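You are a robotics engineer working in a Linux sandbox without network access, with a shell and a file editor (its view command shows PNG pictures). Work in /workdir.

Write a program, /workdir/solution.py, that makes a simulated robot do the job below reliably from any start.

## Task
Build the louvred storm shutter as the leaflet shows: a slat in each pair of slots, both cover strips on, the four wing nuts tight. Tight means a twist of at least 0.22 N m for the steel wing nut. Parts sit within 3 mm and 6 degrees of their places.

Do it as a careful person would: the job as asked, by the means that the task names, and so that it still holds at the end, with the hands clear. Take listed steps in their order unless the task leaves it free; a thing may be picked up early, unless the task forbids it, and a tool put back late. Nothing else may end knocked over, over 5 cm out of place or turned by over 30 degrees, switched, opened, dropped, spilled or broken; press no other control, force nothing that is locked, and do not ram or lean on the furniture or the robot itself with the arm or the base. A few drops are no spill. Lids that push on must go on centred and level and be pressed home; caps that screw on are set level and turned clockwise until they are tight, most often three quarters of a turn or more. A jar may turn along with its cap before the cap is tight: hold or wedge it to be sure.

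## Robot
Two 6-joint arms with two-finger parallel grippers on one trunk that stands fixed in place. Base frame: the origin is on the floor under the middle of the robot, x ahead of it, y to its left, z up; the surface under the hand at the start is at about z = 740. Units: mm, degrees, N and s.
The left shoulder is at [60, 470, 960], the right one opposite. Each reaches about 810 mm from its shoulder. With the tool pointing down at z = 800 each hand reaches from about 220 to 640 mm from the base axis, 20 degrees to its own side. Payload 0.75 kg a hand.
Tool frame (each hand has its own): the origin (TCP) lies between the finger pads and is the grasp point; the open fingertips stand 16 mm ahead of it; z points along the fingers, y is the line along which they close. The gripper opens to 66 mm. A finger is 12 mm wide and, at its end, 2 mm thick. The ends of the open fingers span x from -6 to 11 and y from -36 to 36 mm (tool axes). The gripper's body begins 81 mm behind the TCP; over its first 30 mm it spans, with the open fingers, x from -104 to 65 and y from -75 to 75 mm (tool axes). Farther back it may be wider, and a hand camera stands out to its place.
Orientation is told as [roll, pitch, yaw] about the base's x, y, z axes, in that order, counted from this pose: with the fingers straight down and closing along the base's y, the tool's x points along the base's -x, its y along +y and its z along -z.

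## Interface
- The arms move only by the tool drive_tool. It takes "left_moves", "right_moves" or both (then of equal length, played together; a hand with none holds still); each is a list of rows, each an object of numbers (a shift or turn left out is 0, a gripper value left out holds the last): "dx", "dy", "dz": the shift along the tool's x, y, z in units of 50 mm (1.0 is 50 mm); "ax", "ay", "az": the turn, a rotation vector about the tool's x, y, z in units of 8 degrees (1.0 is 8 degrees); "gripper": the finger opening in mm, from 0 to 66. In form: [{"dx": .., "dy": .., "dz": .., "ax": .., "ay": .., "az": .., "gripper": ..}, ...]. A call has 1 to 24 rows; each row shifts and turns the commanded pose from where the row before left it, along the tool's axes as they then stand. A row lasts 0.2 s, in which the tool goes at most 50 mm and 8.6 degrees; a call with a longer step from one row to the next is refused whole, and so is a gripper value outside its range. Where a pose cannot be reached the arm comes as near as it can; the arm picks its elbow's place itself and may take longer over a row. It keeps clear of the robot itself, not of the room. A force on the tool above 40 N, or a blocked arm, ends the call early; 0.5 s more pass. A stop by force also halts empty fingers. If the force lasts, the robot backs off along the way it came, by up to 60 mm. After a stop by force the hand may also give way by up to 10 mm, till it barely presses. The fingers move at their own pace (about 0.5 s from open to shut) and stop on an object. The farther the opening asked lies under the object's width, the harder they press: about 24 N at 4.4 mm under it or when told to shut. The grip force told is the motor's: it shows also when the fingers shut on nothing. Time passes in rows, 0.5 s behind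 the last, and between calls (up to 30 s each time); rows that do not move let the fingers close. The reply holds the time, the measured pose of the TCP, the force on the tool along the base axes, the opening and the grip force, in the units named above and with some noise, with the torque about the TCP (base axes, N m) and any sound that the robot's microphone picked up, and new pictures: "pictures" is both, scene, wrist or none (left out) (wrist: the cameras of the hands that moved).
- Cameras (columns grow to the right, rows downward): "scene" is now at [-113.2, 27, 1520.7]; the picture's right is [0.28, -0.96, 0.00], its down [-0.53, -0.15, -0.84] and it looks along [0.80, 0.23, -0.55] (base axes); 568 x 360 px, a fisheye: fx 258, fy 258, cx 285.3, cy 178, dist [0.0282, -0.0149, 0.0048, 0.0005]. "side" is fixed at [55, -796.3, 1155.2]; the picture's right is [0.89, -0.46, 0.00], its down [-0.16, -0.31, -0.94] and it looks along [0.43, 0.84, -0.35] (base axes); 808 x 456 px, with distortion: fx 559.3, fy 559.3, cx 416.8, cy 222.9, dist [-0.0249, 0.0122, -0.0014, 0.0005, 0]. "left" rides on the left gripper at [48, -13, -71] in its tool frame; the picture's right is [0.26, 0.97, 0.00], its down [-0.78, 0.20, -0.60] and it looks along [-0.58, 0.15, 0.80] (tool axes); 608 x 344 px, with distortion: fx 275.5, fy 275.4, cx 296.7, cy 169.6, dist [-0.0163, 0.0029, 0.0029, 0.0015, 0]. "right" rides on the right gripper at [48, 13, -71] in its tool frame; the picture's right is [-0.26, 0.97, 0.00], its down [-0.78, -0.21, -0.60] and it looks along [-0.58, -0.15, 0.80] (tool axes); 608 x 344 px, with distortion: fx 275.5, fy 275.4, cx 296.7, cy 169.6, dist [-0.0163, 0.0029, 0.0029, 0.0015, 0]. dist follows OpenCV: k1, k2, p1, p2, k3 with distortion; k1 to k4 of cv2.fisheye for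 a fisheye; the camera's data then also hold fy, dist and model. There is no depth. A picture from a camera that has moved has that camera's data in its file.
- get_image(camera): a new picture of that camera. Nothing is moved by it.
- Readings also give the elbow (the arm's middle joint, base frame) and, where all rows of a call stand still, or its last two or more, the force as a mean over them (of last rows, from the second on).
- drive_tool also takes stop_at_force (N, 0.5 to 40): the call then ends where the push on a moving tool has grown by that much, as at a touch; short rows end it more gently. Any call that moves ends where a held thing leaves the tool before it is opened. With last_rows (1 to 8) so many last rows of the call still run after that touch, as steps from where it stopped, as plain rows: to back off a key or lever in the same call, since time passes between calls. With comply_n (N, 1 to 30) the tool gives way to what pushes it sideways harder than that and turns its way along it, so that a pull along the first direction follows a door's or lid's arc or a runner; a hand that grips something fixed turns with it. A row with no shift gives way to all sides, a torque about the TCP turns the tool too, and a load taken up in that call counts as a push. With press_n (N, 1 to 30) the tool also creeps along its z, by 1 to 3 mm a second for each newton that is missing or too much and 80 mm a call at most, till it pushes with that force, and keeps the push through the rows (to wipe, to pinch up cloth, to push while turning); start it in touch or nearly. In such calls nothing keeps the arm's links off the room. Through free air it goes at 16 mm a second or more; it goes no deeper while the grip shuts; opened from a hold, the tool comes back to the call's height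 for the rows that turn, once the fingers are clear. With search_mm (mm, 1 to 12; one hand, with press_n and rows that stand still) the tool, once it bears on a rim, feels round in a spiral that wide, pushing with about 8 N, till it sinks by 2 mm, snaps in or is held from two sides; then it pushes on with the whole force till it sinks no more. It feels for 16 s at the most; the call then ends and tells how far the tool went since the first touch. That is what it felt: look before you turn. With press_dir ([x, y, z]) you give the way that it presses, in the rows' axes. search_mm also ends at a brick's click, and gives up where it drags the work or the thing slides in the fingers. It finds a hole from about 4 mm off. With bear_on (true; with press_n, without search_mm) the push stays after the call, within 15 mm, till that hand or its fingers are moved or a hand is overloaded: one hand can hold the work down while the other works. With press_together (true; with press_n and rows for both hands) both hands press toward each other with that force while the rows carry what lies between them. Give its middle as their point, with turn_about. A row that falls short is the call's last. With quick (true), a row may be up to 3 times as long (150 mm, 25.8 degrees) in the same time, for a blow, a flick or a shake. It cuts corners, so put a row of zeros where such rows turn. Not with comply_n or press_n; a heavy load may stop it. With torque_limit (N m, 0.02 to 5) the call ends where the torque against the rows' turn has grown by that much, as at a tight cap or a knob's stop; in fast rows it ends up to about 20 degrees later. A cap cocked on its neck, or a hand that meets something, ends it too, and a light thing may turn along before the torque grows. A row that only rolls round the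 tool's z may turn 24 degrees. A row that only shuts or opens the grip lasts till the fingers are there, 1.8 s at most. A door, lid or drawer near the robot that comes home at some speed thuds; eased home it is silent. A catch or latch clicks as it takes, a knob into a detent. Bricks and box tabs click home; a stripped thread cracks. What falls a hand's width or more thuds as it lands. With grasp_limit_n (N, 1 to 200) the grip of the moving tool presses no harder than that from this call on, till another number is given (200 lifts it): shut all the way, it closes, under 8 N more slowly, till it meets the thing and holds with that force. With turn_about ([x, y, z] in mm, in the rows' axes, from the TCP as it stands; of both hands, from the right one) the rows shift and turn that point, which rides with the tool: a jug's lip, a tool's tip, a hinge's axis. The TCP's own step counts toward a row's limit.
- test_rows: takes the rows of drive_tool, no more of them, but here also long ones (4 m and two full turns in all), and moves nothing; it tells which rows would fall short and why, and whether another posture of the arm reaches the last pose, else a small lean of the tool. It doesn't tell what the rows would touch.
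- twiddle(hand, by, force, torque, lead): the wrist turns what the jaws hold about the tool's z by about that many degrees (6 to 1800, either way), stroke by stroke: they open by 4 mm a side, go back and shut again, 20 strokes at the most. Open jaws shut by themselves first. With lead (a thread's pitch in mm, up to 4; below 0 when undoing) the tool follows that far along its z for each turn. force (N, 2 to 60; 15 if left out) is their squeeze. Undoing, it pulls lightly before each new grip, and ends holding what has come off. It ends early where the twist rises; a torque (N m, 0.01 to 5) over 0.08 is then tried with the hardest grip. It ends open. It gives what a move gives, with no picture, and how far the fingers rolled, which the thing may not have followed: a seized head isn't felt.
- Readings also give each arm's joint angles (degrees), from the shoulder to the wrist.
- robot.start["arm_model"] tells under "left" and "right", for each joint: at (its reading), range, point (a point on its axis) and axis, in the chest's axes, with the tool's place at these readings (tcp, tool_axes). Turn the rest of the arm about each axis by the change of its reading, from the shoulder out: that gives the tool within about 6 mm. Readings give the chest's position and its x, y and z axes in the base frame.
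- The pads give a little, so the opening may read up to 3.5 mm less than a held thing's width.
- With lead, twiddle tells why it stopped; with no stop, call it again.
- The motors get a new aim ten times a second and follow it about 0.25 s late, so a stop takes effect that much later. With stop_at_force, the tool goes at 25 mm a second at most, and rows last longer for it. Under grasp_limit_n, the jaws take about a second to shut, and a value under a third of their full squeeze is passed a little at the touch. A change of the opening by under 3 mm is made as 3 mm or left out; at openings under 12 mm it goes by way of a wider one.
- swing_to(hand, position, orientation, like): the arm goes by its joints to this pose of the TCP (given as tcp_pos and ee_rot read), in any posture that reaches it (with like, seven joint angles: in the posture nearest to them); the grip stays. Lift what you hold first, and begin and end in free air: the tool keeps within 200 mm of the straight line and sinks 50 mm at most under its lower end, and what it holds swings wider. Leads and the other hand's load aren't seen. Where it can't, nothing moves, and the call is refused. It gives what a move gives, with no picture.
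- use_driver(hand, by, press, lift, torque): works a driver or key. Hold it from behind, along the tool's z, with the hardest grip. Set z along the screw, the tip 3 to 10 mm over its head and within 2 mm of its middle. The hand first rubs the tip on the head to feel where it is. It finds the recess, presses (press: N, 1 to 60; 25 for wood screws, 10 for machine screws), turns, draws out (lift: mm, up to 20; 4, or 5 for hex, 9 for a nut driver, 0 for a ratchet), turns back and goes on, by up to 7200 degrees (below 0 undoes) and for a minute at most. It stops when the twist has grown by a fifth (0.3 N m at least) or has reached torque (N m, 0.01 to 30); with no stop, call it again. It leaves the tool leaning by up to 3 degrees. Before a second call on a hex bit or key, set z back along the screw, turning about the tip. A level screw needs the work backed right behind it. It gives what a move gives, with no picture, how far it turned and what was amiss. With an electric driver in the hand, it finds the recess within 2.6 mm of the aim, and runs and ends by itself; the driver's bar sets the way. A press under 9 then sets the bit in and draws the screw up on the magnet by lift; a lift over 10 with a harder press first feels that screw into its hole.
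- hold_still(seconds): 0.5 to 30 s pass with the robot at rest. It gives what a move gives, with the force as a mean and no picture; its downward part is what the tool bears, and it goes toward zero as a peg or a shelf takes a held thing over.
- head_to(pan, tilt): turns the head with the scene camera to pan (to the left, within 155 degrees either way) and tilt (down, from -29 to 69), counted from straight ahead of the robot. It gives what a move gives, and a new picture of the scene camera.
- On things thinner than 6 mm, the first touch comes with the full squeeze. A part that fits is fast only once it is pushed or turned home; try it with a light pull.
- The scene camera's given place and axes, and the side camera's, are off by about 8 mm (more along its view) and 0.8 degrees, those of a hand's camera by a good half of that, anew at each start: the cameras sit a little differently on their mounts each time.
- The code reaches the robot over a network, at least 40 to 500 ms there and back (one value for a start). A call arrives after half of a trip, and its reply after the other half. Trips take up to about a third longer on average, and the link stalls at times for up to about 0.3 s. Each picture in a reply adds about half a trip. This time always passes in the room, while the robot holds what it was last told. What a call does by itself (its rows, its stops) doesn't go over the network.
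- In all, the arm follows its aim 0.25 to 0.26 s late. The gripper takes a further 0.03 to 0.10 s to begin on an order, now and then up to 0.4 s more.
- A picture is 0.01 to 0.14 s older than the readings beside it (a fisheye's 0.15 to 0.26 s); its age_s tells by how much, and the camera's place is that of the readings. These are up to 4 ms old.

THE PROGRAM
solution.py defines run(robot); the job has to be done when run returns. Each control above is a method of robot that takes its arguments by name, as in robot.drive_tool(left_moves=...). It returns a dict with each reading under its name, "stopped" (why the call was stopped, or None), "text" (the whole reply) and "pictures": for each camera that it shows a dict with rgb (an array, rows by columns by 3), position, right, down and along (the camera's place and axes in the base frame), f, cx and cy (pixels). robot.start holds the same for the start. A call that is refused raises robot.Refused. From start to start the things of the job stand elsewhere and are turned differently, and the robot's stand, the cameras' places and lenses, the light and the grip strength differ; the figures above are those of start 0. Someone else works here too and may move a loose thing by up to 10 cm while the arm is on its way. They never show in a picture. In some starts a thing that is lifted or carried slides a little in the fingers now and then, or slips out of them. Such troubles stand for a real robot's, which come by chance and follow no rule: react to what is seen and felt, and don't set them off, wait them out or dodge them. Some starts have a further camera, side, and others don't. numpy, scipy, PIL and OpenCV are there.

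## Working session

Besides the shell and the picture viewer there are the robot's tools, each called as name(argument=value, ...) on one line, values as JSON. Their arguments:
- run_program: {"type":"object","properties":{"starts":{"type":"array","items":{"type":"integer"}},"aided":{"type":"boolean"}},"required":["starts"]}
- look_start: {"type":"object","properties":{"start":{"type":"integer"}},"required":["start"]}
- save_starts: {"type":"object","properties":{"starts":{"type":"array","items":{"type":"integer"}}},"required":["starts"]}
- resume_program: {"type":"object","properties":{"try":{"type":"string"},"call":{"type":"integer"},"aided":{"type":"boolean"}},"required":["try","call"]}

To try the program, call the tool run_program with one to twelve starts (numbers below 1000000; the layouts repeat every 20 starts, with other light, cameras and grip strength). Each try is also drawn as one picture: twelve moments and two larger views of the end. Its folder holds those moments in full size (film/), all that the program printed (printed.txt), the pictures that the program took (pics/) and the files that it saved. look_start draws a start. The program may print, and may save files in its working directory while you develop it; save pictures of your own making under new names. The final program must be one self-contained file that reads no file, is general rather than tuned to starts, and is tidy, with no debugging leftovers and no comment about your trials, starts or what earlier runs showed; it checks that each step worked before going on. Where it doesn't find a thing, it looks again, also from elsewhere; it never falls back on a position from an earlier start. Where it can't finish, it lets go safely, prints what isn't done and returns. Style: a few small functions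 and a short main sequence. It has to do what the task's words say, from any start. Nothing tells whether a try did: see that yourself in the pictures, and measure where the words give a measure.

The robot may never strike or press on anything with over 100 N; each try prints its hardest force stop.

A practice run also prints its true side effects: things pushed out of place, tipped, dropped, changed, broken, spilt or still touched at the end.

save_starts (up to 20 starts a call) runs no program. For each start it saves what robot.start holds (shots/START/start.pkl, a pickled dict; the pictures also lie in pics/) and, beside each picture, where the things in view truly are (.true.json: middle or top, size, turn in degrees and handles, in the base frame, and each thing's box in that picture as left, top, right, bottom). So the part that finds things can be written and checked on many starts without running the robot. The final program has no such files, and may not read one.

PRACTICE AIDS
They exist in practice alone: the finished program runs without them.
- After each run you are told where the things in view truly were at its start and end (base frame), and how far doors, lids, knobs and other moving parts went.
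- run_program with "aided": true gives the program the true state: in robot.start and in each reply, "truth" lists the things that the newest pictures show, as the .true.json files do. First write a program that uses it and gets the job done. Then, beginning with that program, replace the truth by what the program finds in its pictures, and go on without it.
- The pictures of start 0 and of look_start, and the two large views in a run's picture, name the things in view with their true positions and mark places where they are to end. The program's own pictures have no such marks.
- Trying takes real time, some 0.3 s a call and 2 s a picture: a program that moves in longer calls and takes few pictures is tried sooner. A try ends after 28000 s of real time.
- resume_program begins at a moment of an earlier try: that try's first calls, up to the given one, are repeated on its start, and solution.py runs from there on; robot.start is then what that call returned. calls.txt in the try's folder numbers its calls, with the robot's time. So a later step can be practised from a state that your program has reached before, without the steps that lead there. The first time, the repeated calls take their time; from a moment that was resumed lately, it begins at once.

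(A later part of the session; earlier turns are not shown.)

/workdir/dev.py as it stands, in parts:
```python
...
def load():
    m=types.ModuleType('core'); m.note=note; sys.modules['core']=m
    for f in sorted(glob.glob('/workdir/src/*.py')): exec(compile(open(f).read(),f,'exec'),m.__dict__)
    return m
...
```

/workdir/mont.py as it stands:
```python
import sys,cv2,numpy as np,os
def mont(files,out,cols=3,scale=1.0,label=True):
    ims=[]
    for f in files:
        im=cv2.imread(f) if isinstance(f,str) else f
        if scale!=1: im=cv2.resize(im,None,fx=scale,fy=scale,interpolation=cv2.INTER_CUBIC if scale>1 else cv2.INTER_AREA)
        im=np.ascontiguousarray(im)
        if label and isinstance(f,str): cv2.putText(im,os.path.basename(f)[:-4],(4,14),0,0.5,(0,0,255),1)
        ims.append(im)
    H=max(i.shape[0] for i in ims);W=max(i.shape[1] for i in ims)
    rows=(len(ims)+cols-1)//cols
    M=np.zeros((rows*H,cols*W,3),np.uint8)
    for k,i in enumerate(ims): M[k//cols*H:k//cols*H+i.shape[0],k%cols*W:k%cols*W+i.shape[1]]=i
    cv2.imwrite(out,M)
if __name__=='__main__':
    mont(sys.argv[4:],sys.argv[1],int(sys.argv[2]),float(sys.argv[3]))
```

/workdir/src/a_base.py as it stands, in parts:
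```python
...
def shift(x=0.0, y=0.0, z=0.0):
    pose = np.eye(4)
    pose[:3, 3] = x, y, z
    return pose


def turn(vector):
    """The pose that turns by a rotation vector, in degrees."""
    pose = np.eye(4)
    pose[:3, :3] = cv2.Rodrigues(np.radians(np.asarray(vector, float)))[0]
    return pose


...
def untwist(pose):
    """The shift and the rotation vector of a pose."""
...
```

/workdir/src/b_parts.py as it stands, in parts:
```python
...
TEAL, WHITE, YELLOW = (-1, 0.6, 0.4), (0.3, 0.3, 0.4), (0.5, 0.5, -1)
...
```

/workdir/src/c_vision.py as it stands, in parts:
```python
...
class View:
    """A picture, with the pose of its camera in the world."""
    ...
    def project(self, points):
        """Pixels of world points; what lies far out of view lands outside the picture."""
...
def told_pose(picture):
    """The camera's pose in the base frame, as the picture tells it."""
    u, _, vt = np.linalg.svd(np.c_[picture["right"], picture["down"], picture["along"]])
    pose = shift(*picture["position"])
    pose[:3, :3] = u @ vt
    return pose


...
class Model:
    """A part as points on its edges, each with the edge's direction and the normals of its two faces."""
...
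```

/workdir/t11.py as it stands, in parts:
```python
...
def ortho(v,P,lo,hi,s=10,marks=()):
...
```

View /workdir/v/a.png

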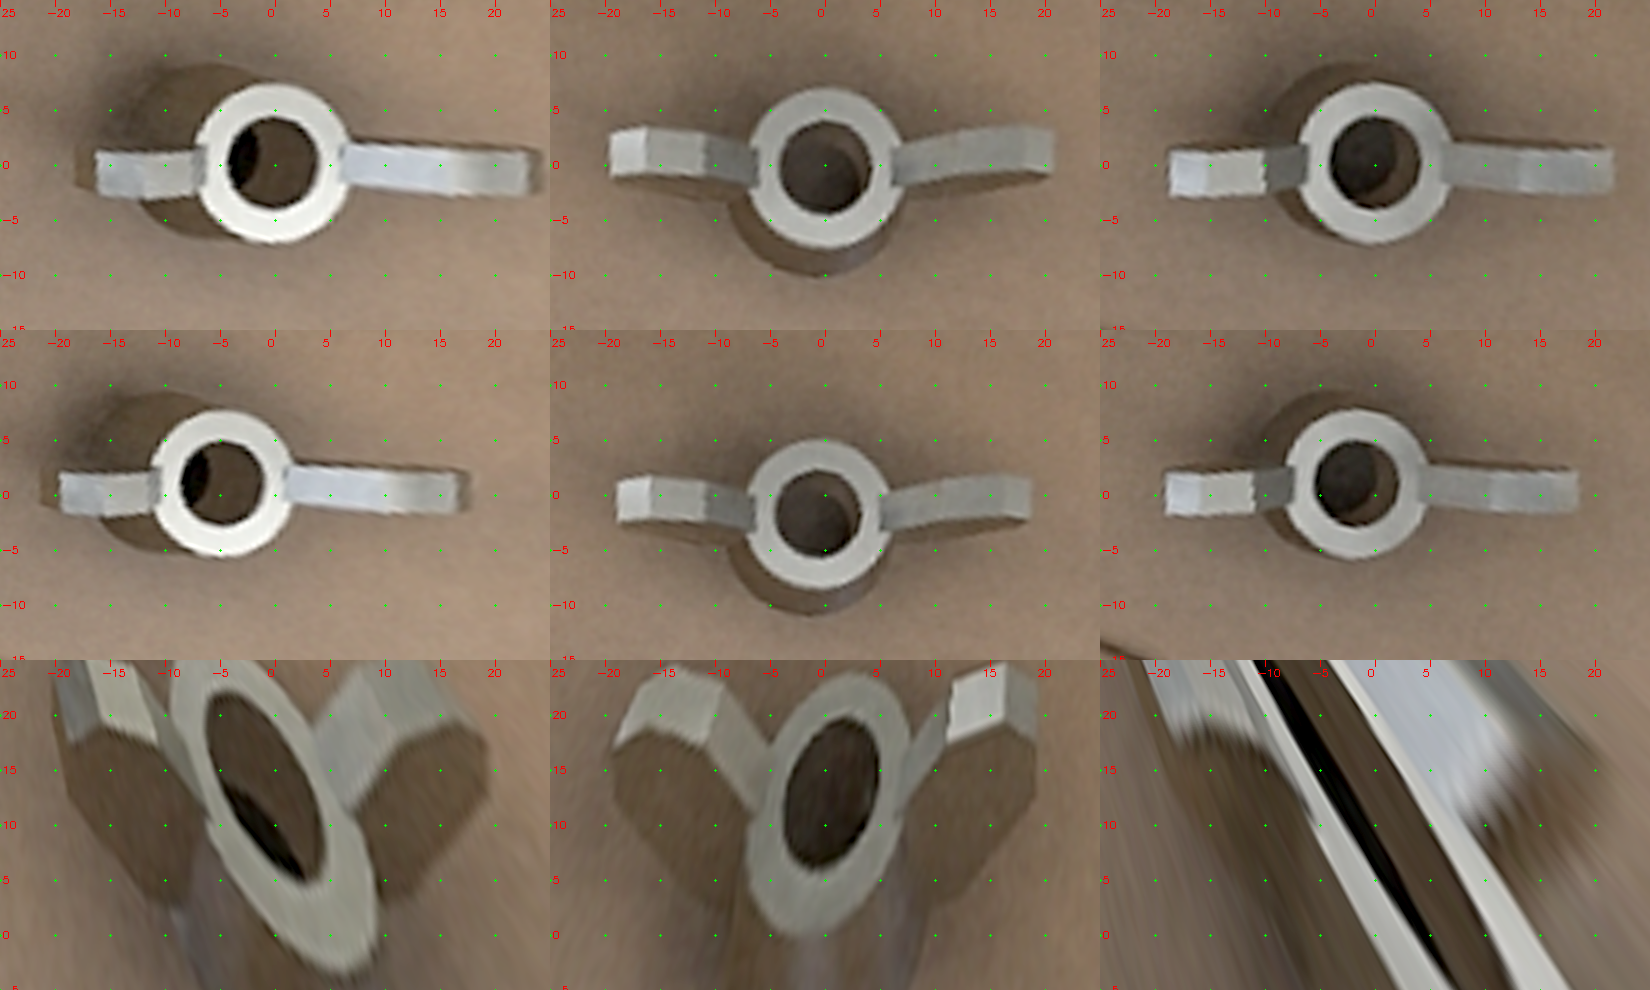

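```bash
cd /workdir; export OMP_NUM_THREADS=1 OPENBLAS_NUM_THREADS=1; cat >> src/b_parts.py <<'EOF'


def box_edges(low, high):
    edges = []
    for axis in range(3):
        i, j = (axis + 1) % 3, (axis + 2) % 3
        for side_i, side_j in ((1, 1), (1, -1), (-1, 1), (-1, -1)):
            first, second = side_i * np.eye(3)[i], side_j * np.eye(3)[j]
            start = np.where(first + second > 0, high, low)
            edges.append((start, np.where(np.eye(3)[axis], high, start), first, second))
    return edges


def ring_edges(middle, radius, angles=range(0, 360, 30)):
    """The rim of a level disc or, with a radius below zero, of a hole."""
    rays = [turn(angle * Z)[:3, :2].T for angle in angles]
    return [(middle + radius * out - along, middle + radius * out + along, Z, out) for out, along in rays]
EOF
cat > t12.py <<'EOF'
import dev,pickle; c=dev.load(); from core import *
from mont import mont
from t11 import ortho
from core import *
sh=pickle.load(open('runs/010_start4/shots.pkl','rb'))
def strip(L=184,W=18,H=12,h=120,r=4.5):
    b=((-L,-W,0),(L,W,H)); return Model(box_edges(*b)+ring_edges(np.array([h,0,H]),-r)+ring_edges(np.array([-h,0,H]),-r),[b],YELLOW)
M=strip()
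for P in(shift(3,-249,0)@turn(-5*Z),shift(84,-332,0)@turn(3*Z)):
    f=M.fit(sh[9:],P,(10,10,1,1,1,5)); print(untwist(f.pose),f.hits,f.share)
P=M.fit(sh[9:],shift(3,-249,0)@turn(-5*Z),(10,10,1,1,1,5)).pose
ims=[ortho(sh[10],P@shift(z=12),(-190,-22),(-110,22),7),ortho(sh[11],P@shift(z=12),(110,-22),(190,22),7),ortho(sh[9],P@shift(z=12),(110,-22),(190,22),7)]
b=((-99,-3.5,-24),(99,3.5,24)); S=Model(box_edges(*b),[b],WHITE)
cs=[(364,506),(368,479),(373,452),(378,426),(383,399),(388,373),(393,346),(397,320)]
Ps=[shift(x-390,y-50,32)@turn(10*Z) for x,y in cs]
for i,P in enumerate(Ps):
    f=S.fit(sh[:8],P,(5,5,2,3,1,3),(5,3,2.5,2),[(Q,[b]) for Q in Ps if Q is not P]); print(untwist(inv(P)@f.pose),f.hits,f.share); Ps[i]=f.pose
for v,i,e in((4,0,1),(4,1,1),(4,2,1),(4,1,-1),(6,2,-1),(6,3,1)):
    ims.append(ortho(sh[v],Ps[i]@shift(z=24),(99*e-25,-15),(99*e+25,15),11))
ims.append(ortho(sh[4],Ps[1]@shift(x=-99)@turn(90*Z)@turn(90*X),(-35,-30),(35,30),6))
ims.append(ortho(sh[5],Ps[0]@shift(y=3.5)@turn(90*X),(-110,-30),(-40,30),6))
ims.append(ortho(sh[7],Ps[7]@shift(y=-3.5)@turn(90*X),(-110,-40),(110,30),2.5))
mont(ims,'v/a.png',3)
EOF
python t12.py
```

```text
[   2.88 -249.46    0.3    -0.24    0.04   -5.08] 771 0.9734848484848485
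[  84.44 -332.      0.5     0.29   -0.07    2.63] 898 0.9666307857911733
[-0.33  0.79 -1.16  2.4  -0.01  0.43] 604 0.9193302891933028
[ 0.54  1.25 -1.17  2.57 -0.05  0.3 ] 571 0.9034810126582279
[ 0.7   1.01 -1.16  0.95 -0.01  0.36] 620 0.9077598828696926
[ 0.26  0.84 -1.16  1.64 -0.06  0.35] 565 0.902555910543131
[ 0.09  0.4  -1.13 -0.27 -0.01  0.39] 562 0.8740279937791602
[-0.04 -0.16 -1.18 -0.37 -0.02  0.31] 704 0.9083870967741936
[ 0.29  0.37 -1.14 -0.19 -0.    0.38] 595 0.9001512859304085
[-0.01  0.32 -0.92  1.1   0.01  0.37] 582 0.8208744710860366
```

View /workdir/v/a.png

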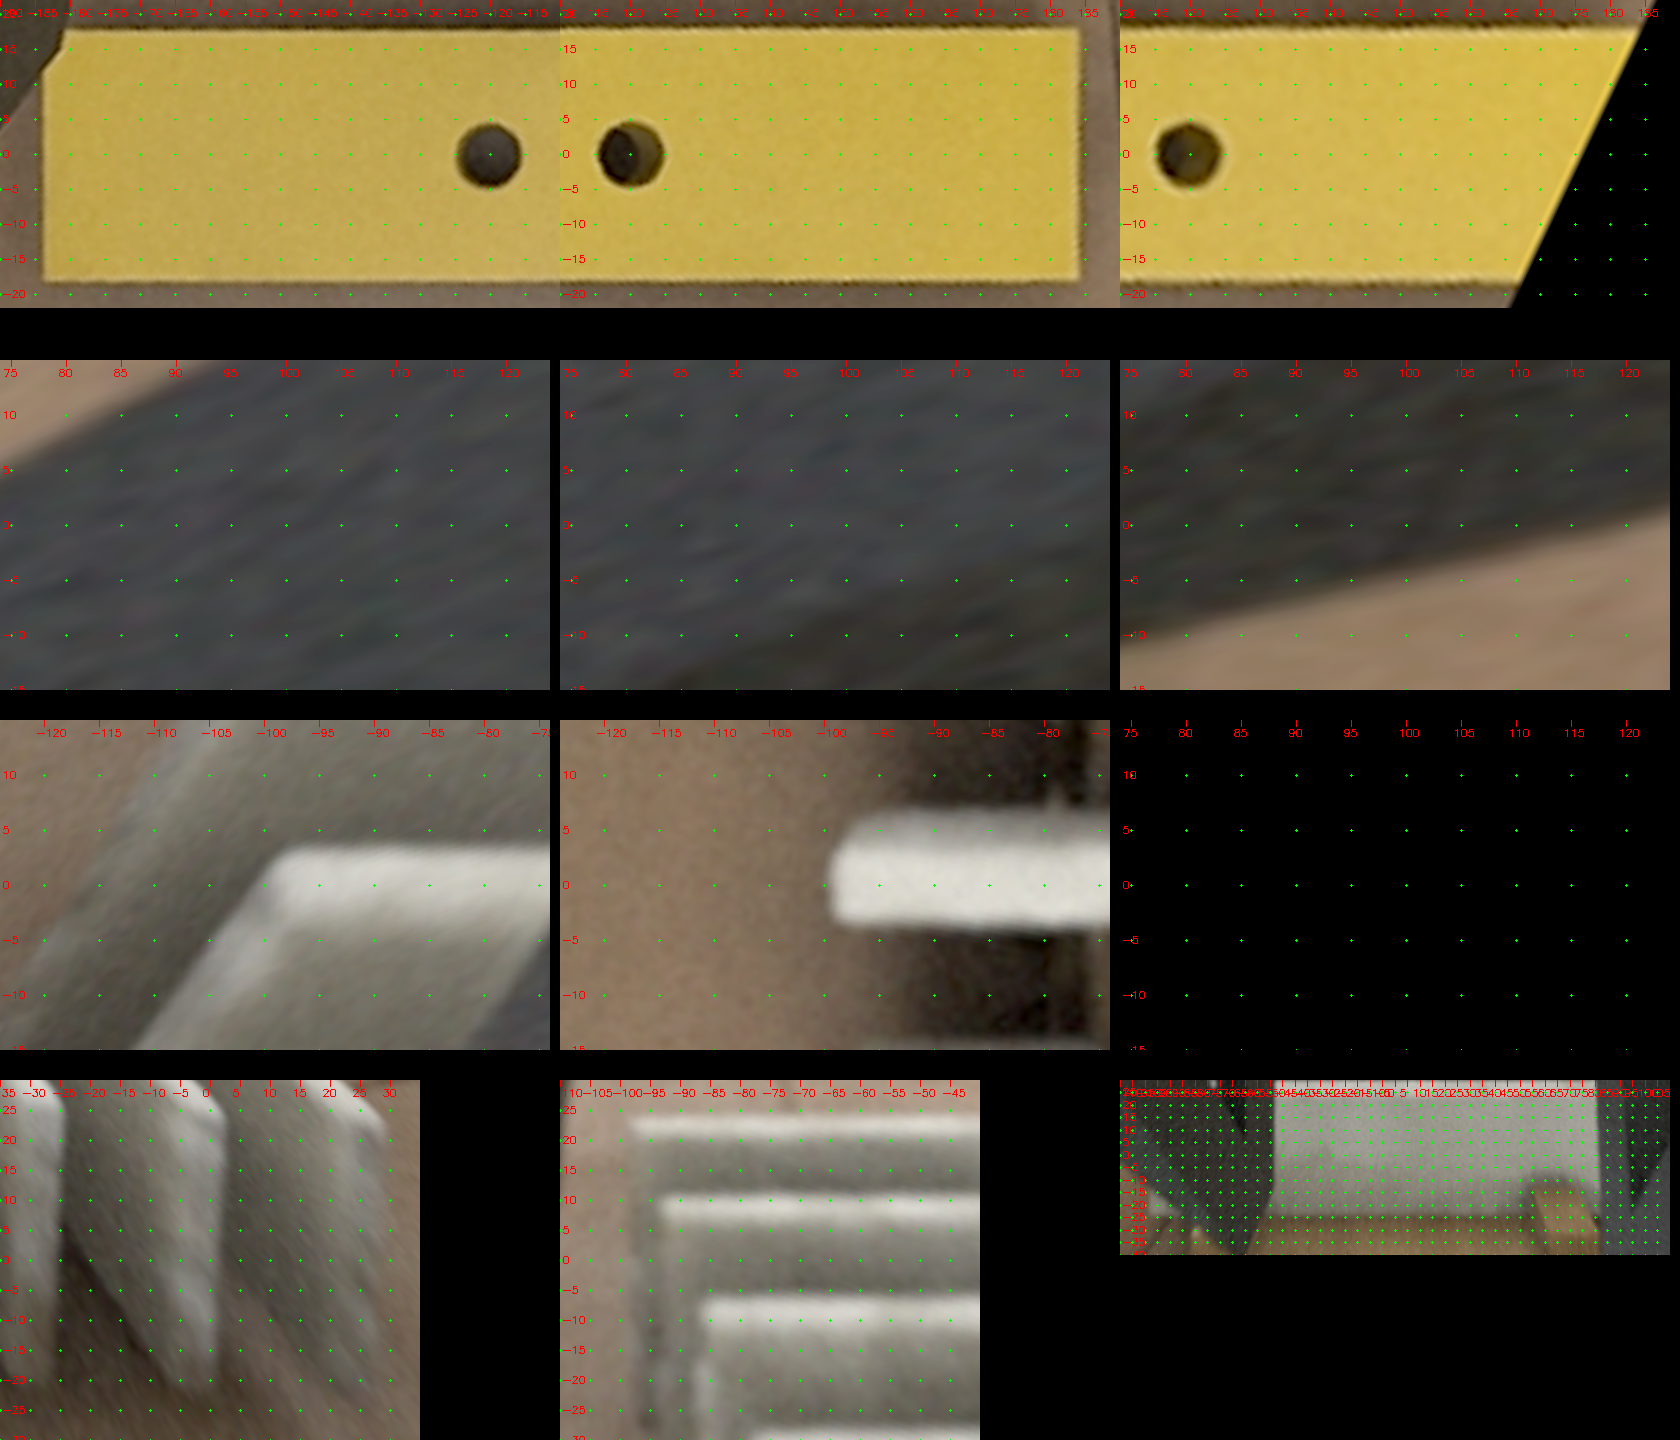

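```bash
cd /workdir; export OMP_NUM_THREADS=1 OPENBLAS_NUM_THREADS=1; cat > t13.py <<'EOF'
import dev,pickle,json,glob; c=dev.load(); from core import *
from mont import mont
ims=[]
for i in(0,3,4,5,6,10,13,17,15):
    s=pickle.load(open(f'shots/{i}/start.pkl','rb'))
    th=[t for f in glob.glob(f'shots/{i}/pics/*.true.json') for t in json.load(open(f))['things'] if 'frame' in t['name']]
    F=shift(*th[0]['centre'][:2],740)
    for cam in('side','scene'):
        if cam not in s['pictures']: continue
        p=s['pictures'][cam]; v=View(p,inv(F)@told_pose(p)); im=p['rgb'][...,::-1].copy()
        im=(255*(im/255.)**.6).astype(np.uint8)
        def line(a,b,col):
            px=v.project(np.linspace(a,b,12)).astype(np.int32); cv2.polylines(im,[px],False,col,1)
        for x,col in((150,(0,0,255)),(200,(0,255,0)),(250,(255,0,0))): line((x,-250,0),(x,250,0),col)
        for x,col in((300,(0,0,255)),(350,(0,255,0)),(400,(255,0,0))): line((x,-250,265),(x,250,265),col)
        u,w=v.project(np.array([200,0,100.])).astype(int); u=np.clip(u,150,v.width-150); w=np.clip(w,100,v.height-100)
        ims.append(cv2.resize(im[w-100:w+100,u-150:u+150],None,fx=1.5,fy=1.5))
mont(ims[:16],'v/a.png',4)
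EOF
python t13.py
```

```text
(no output)
```

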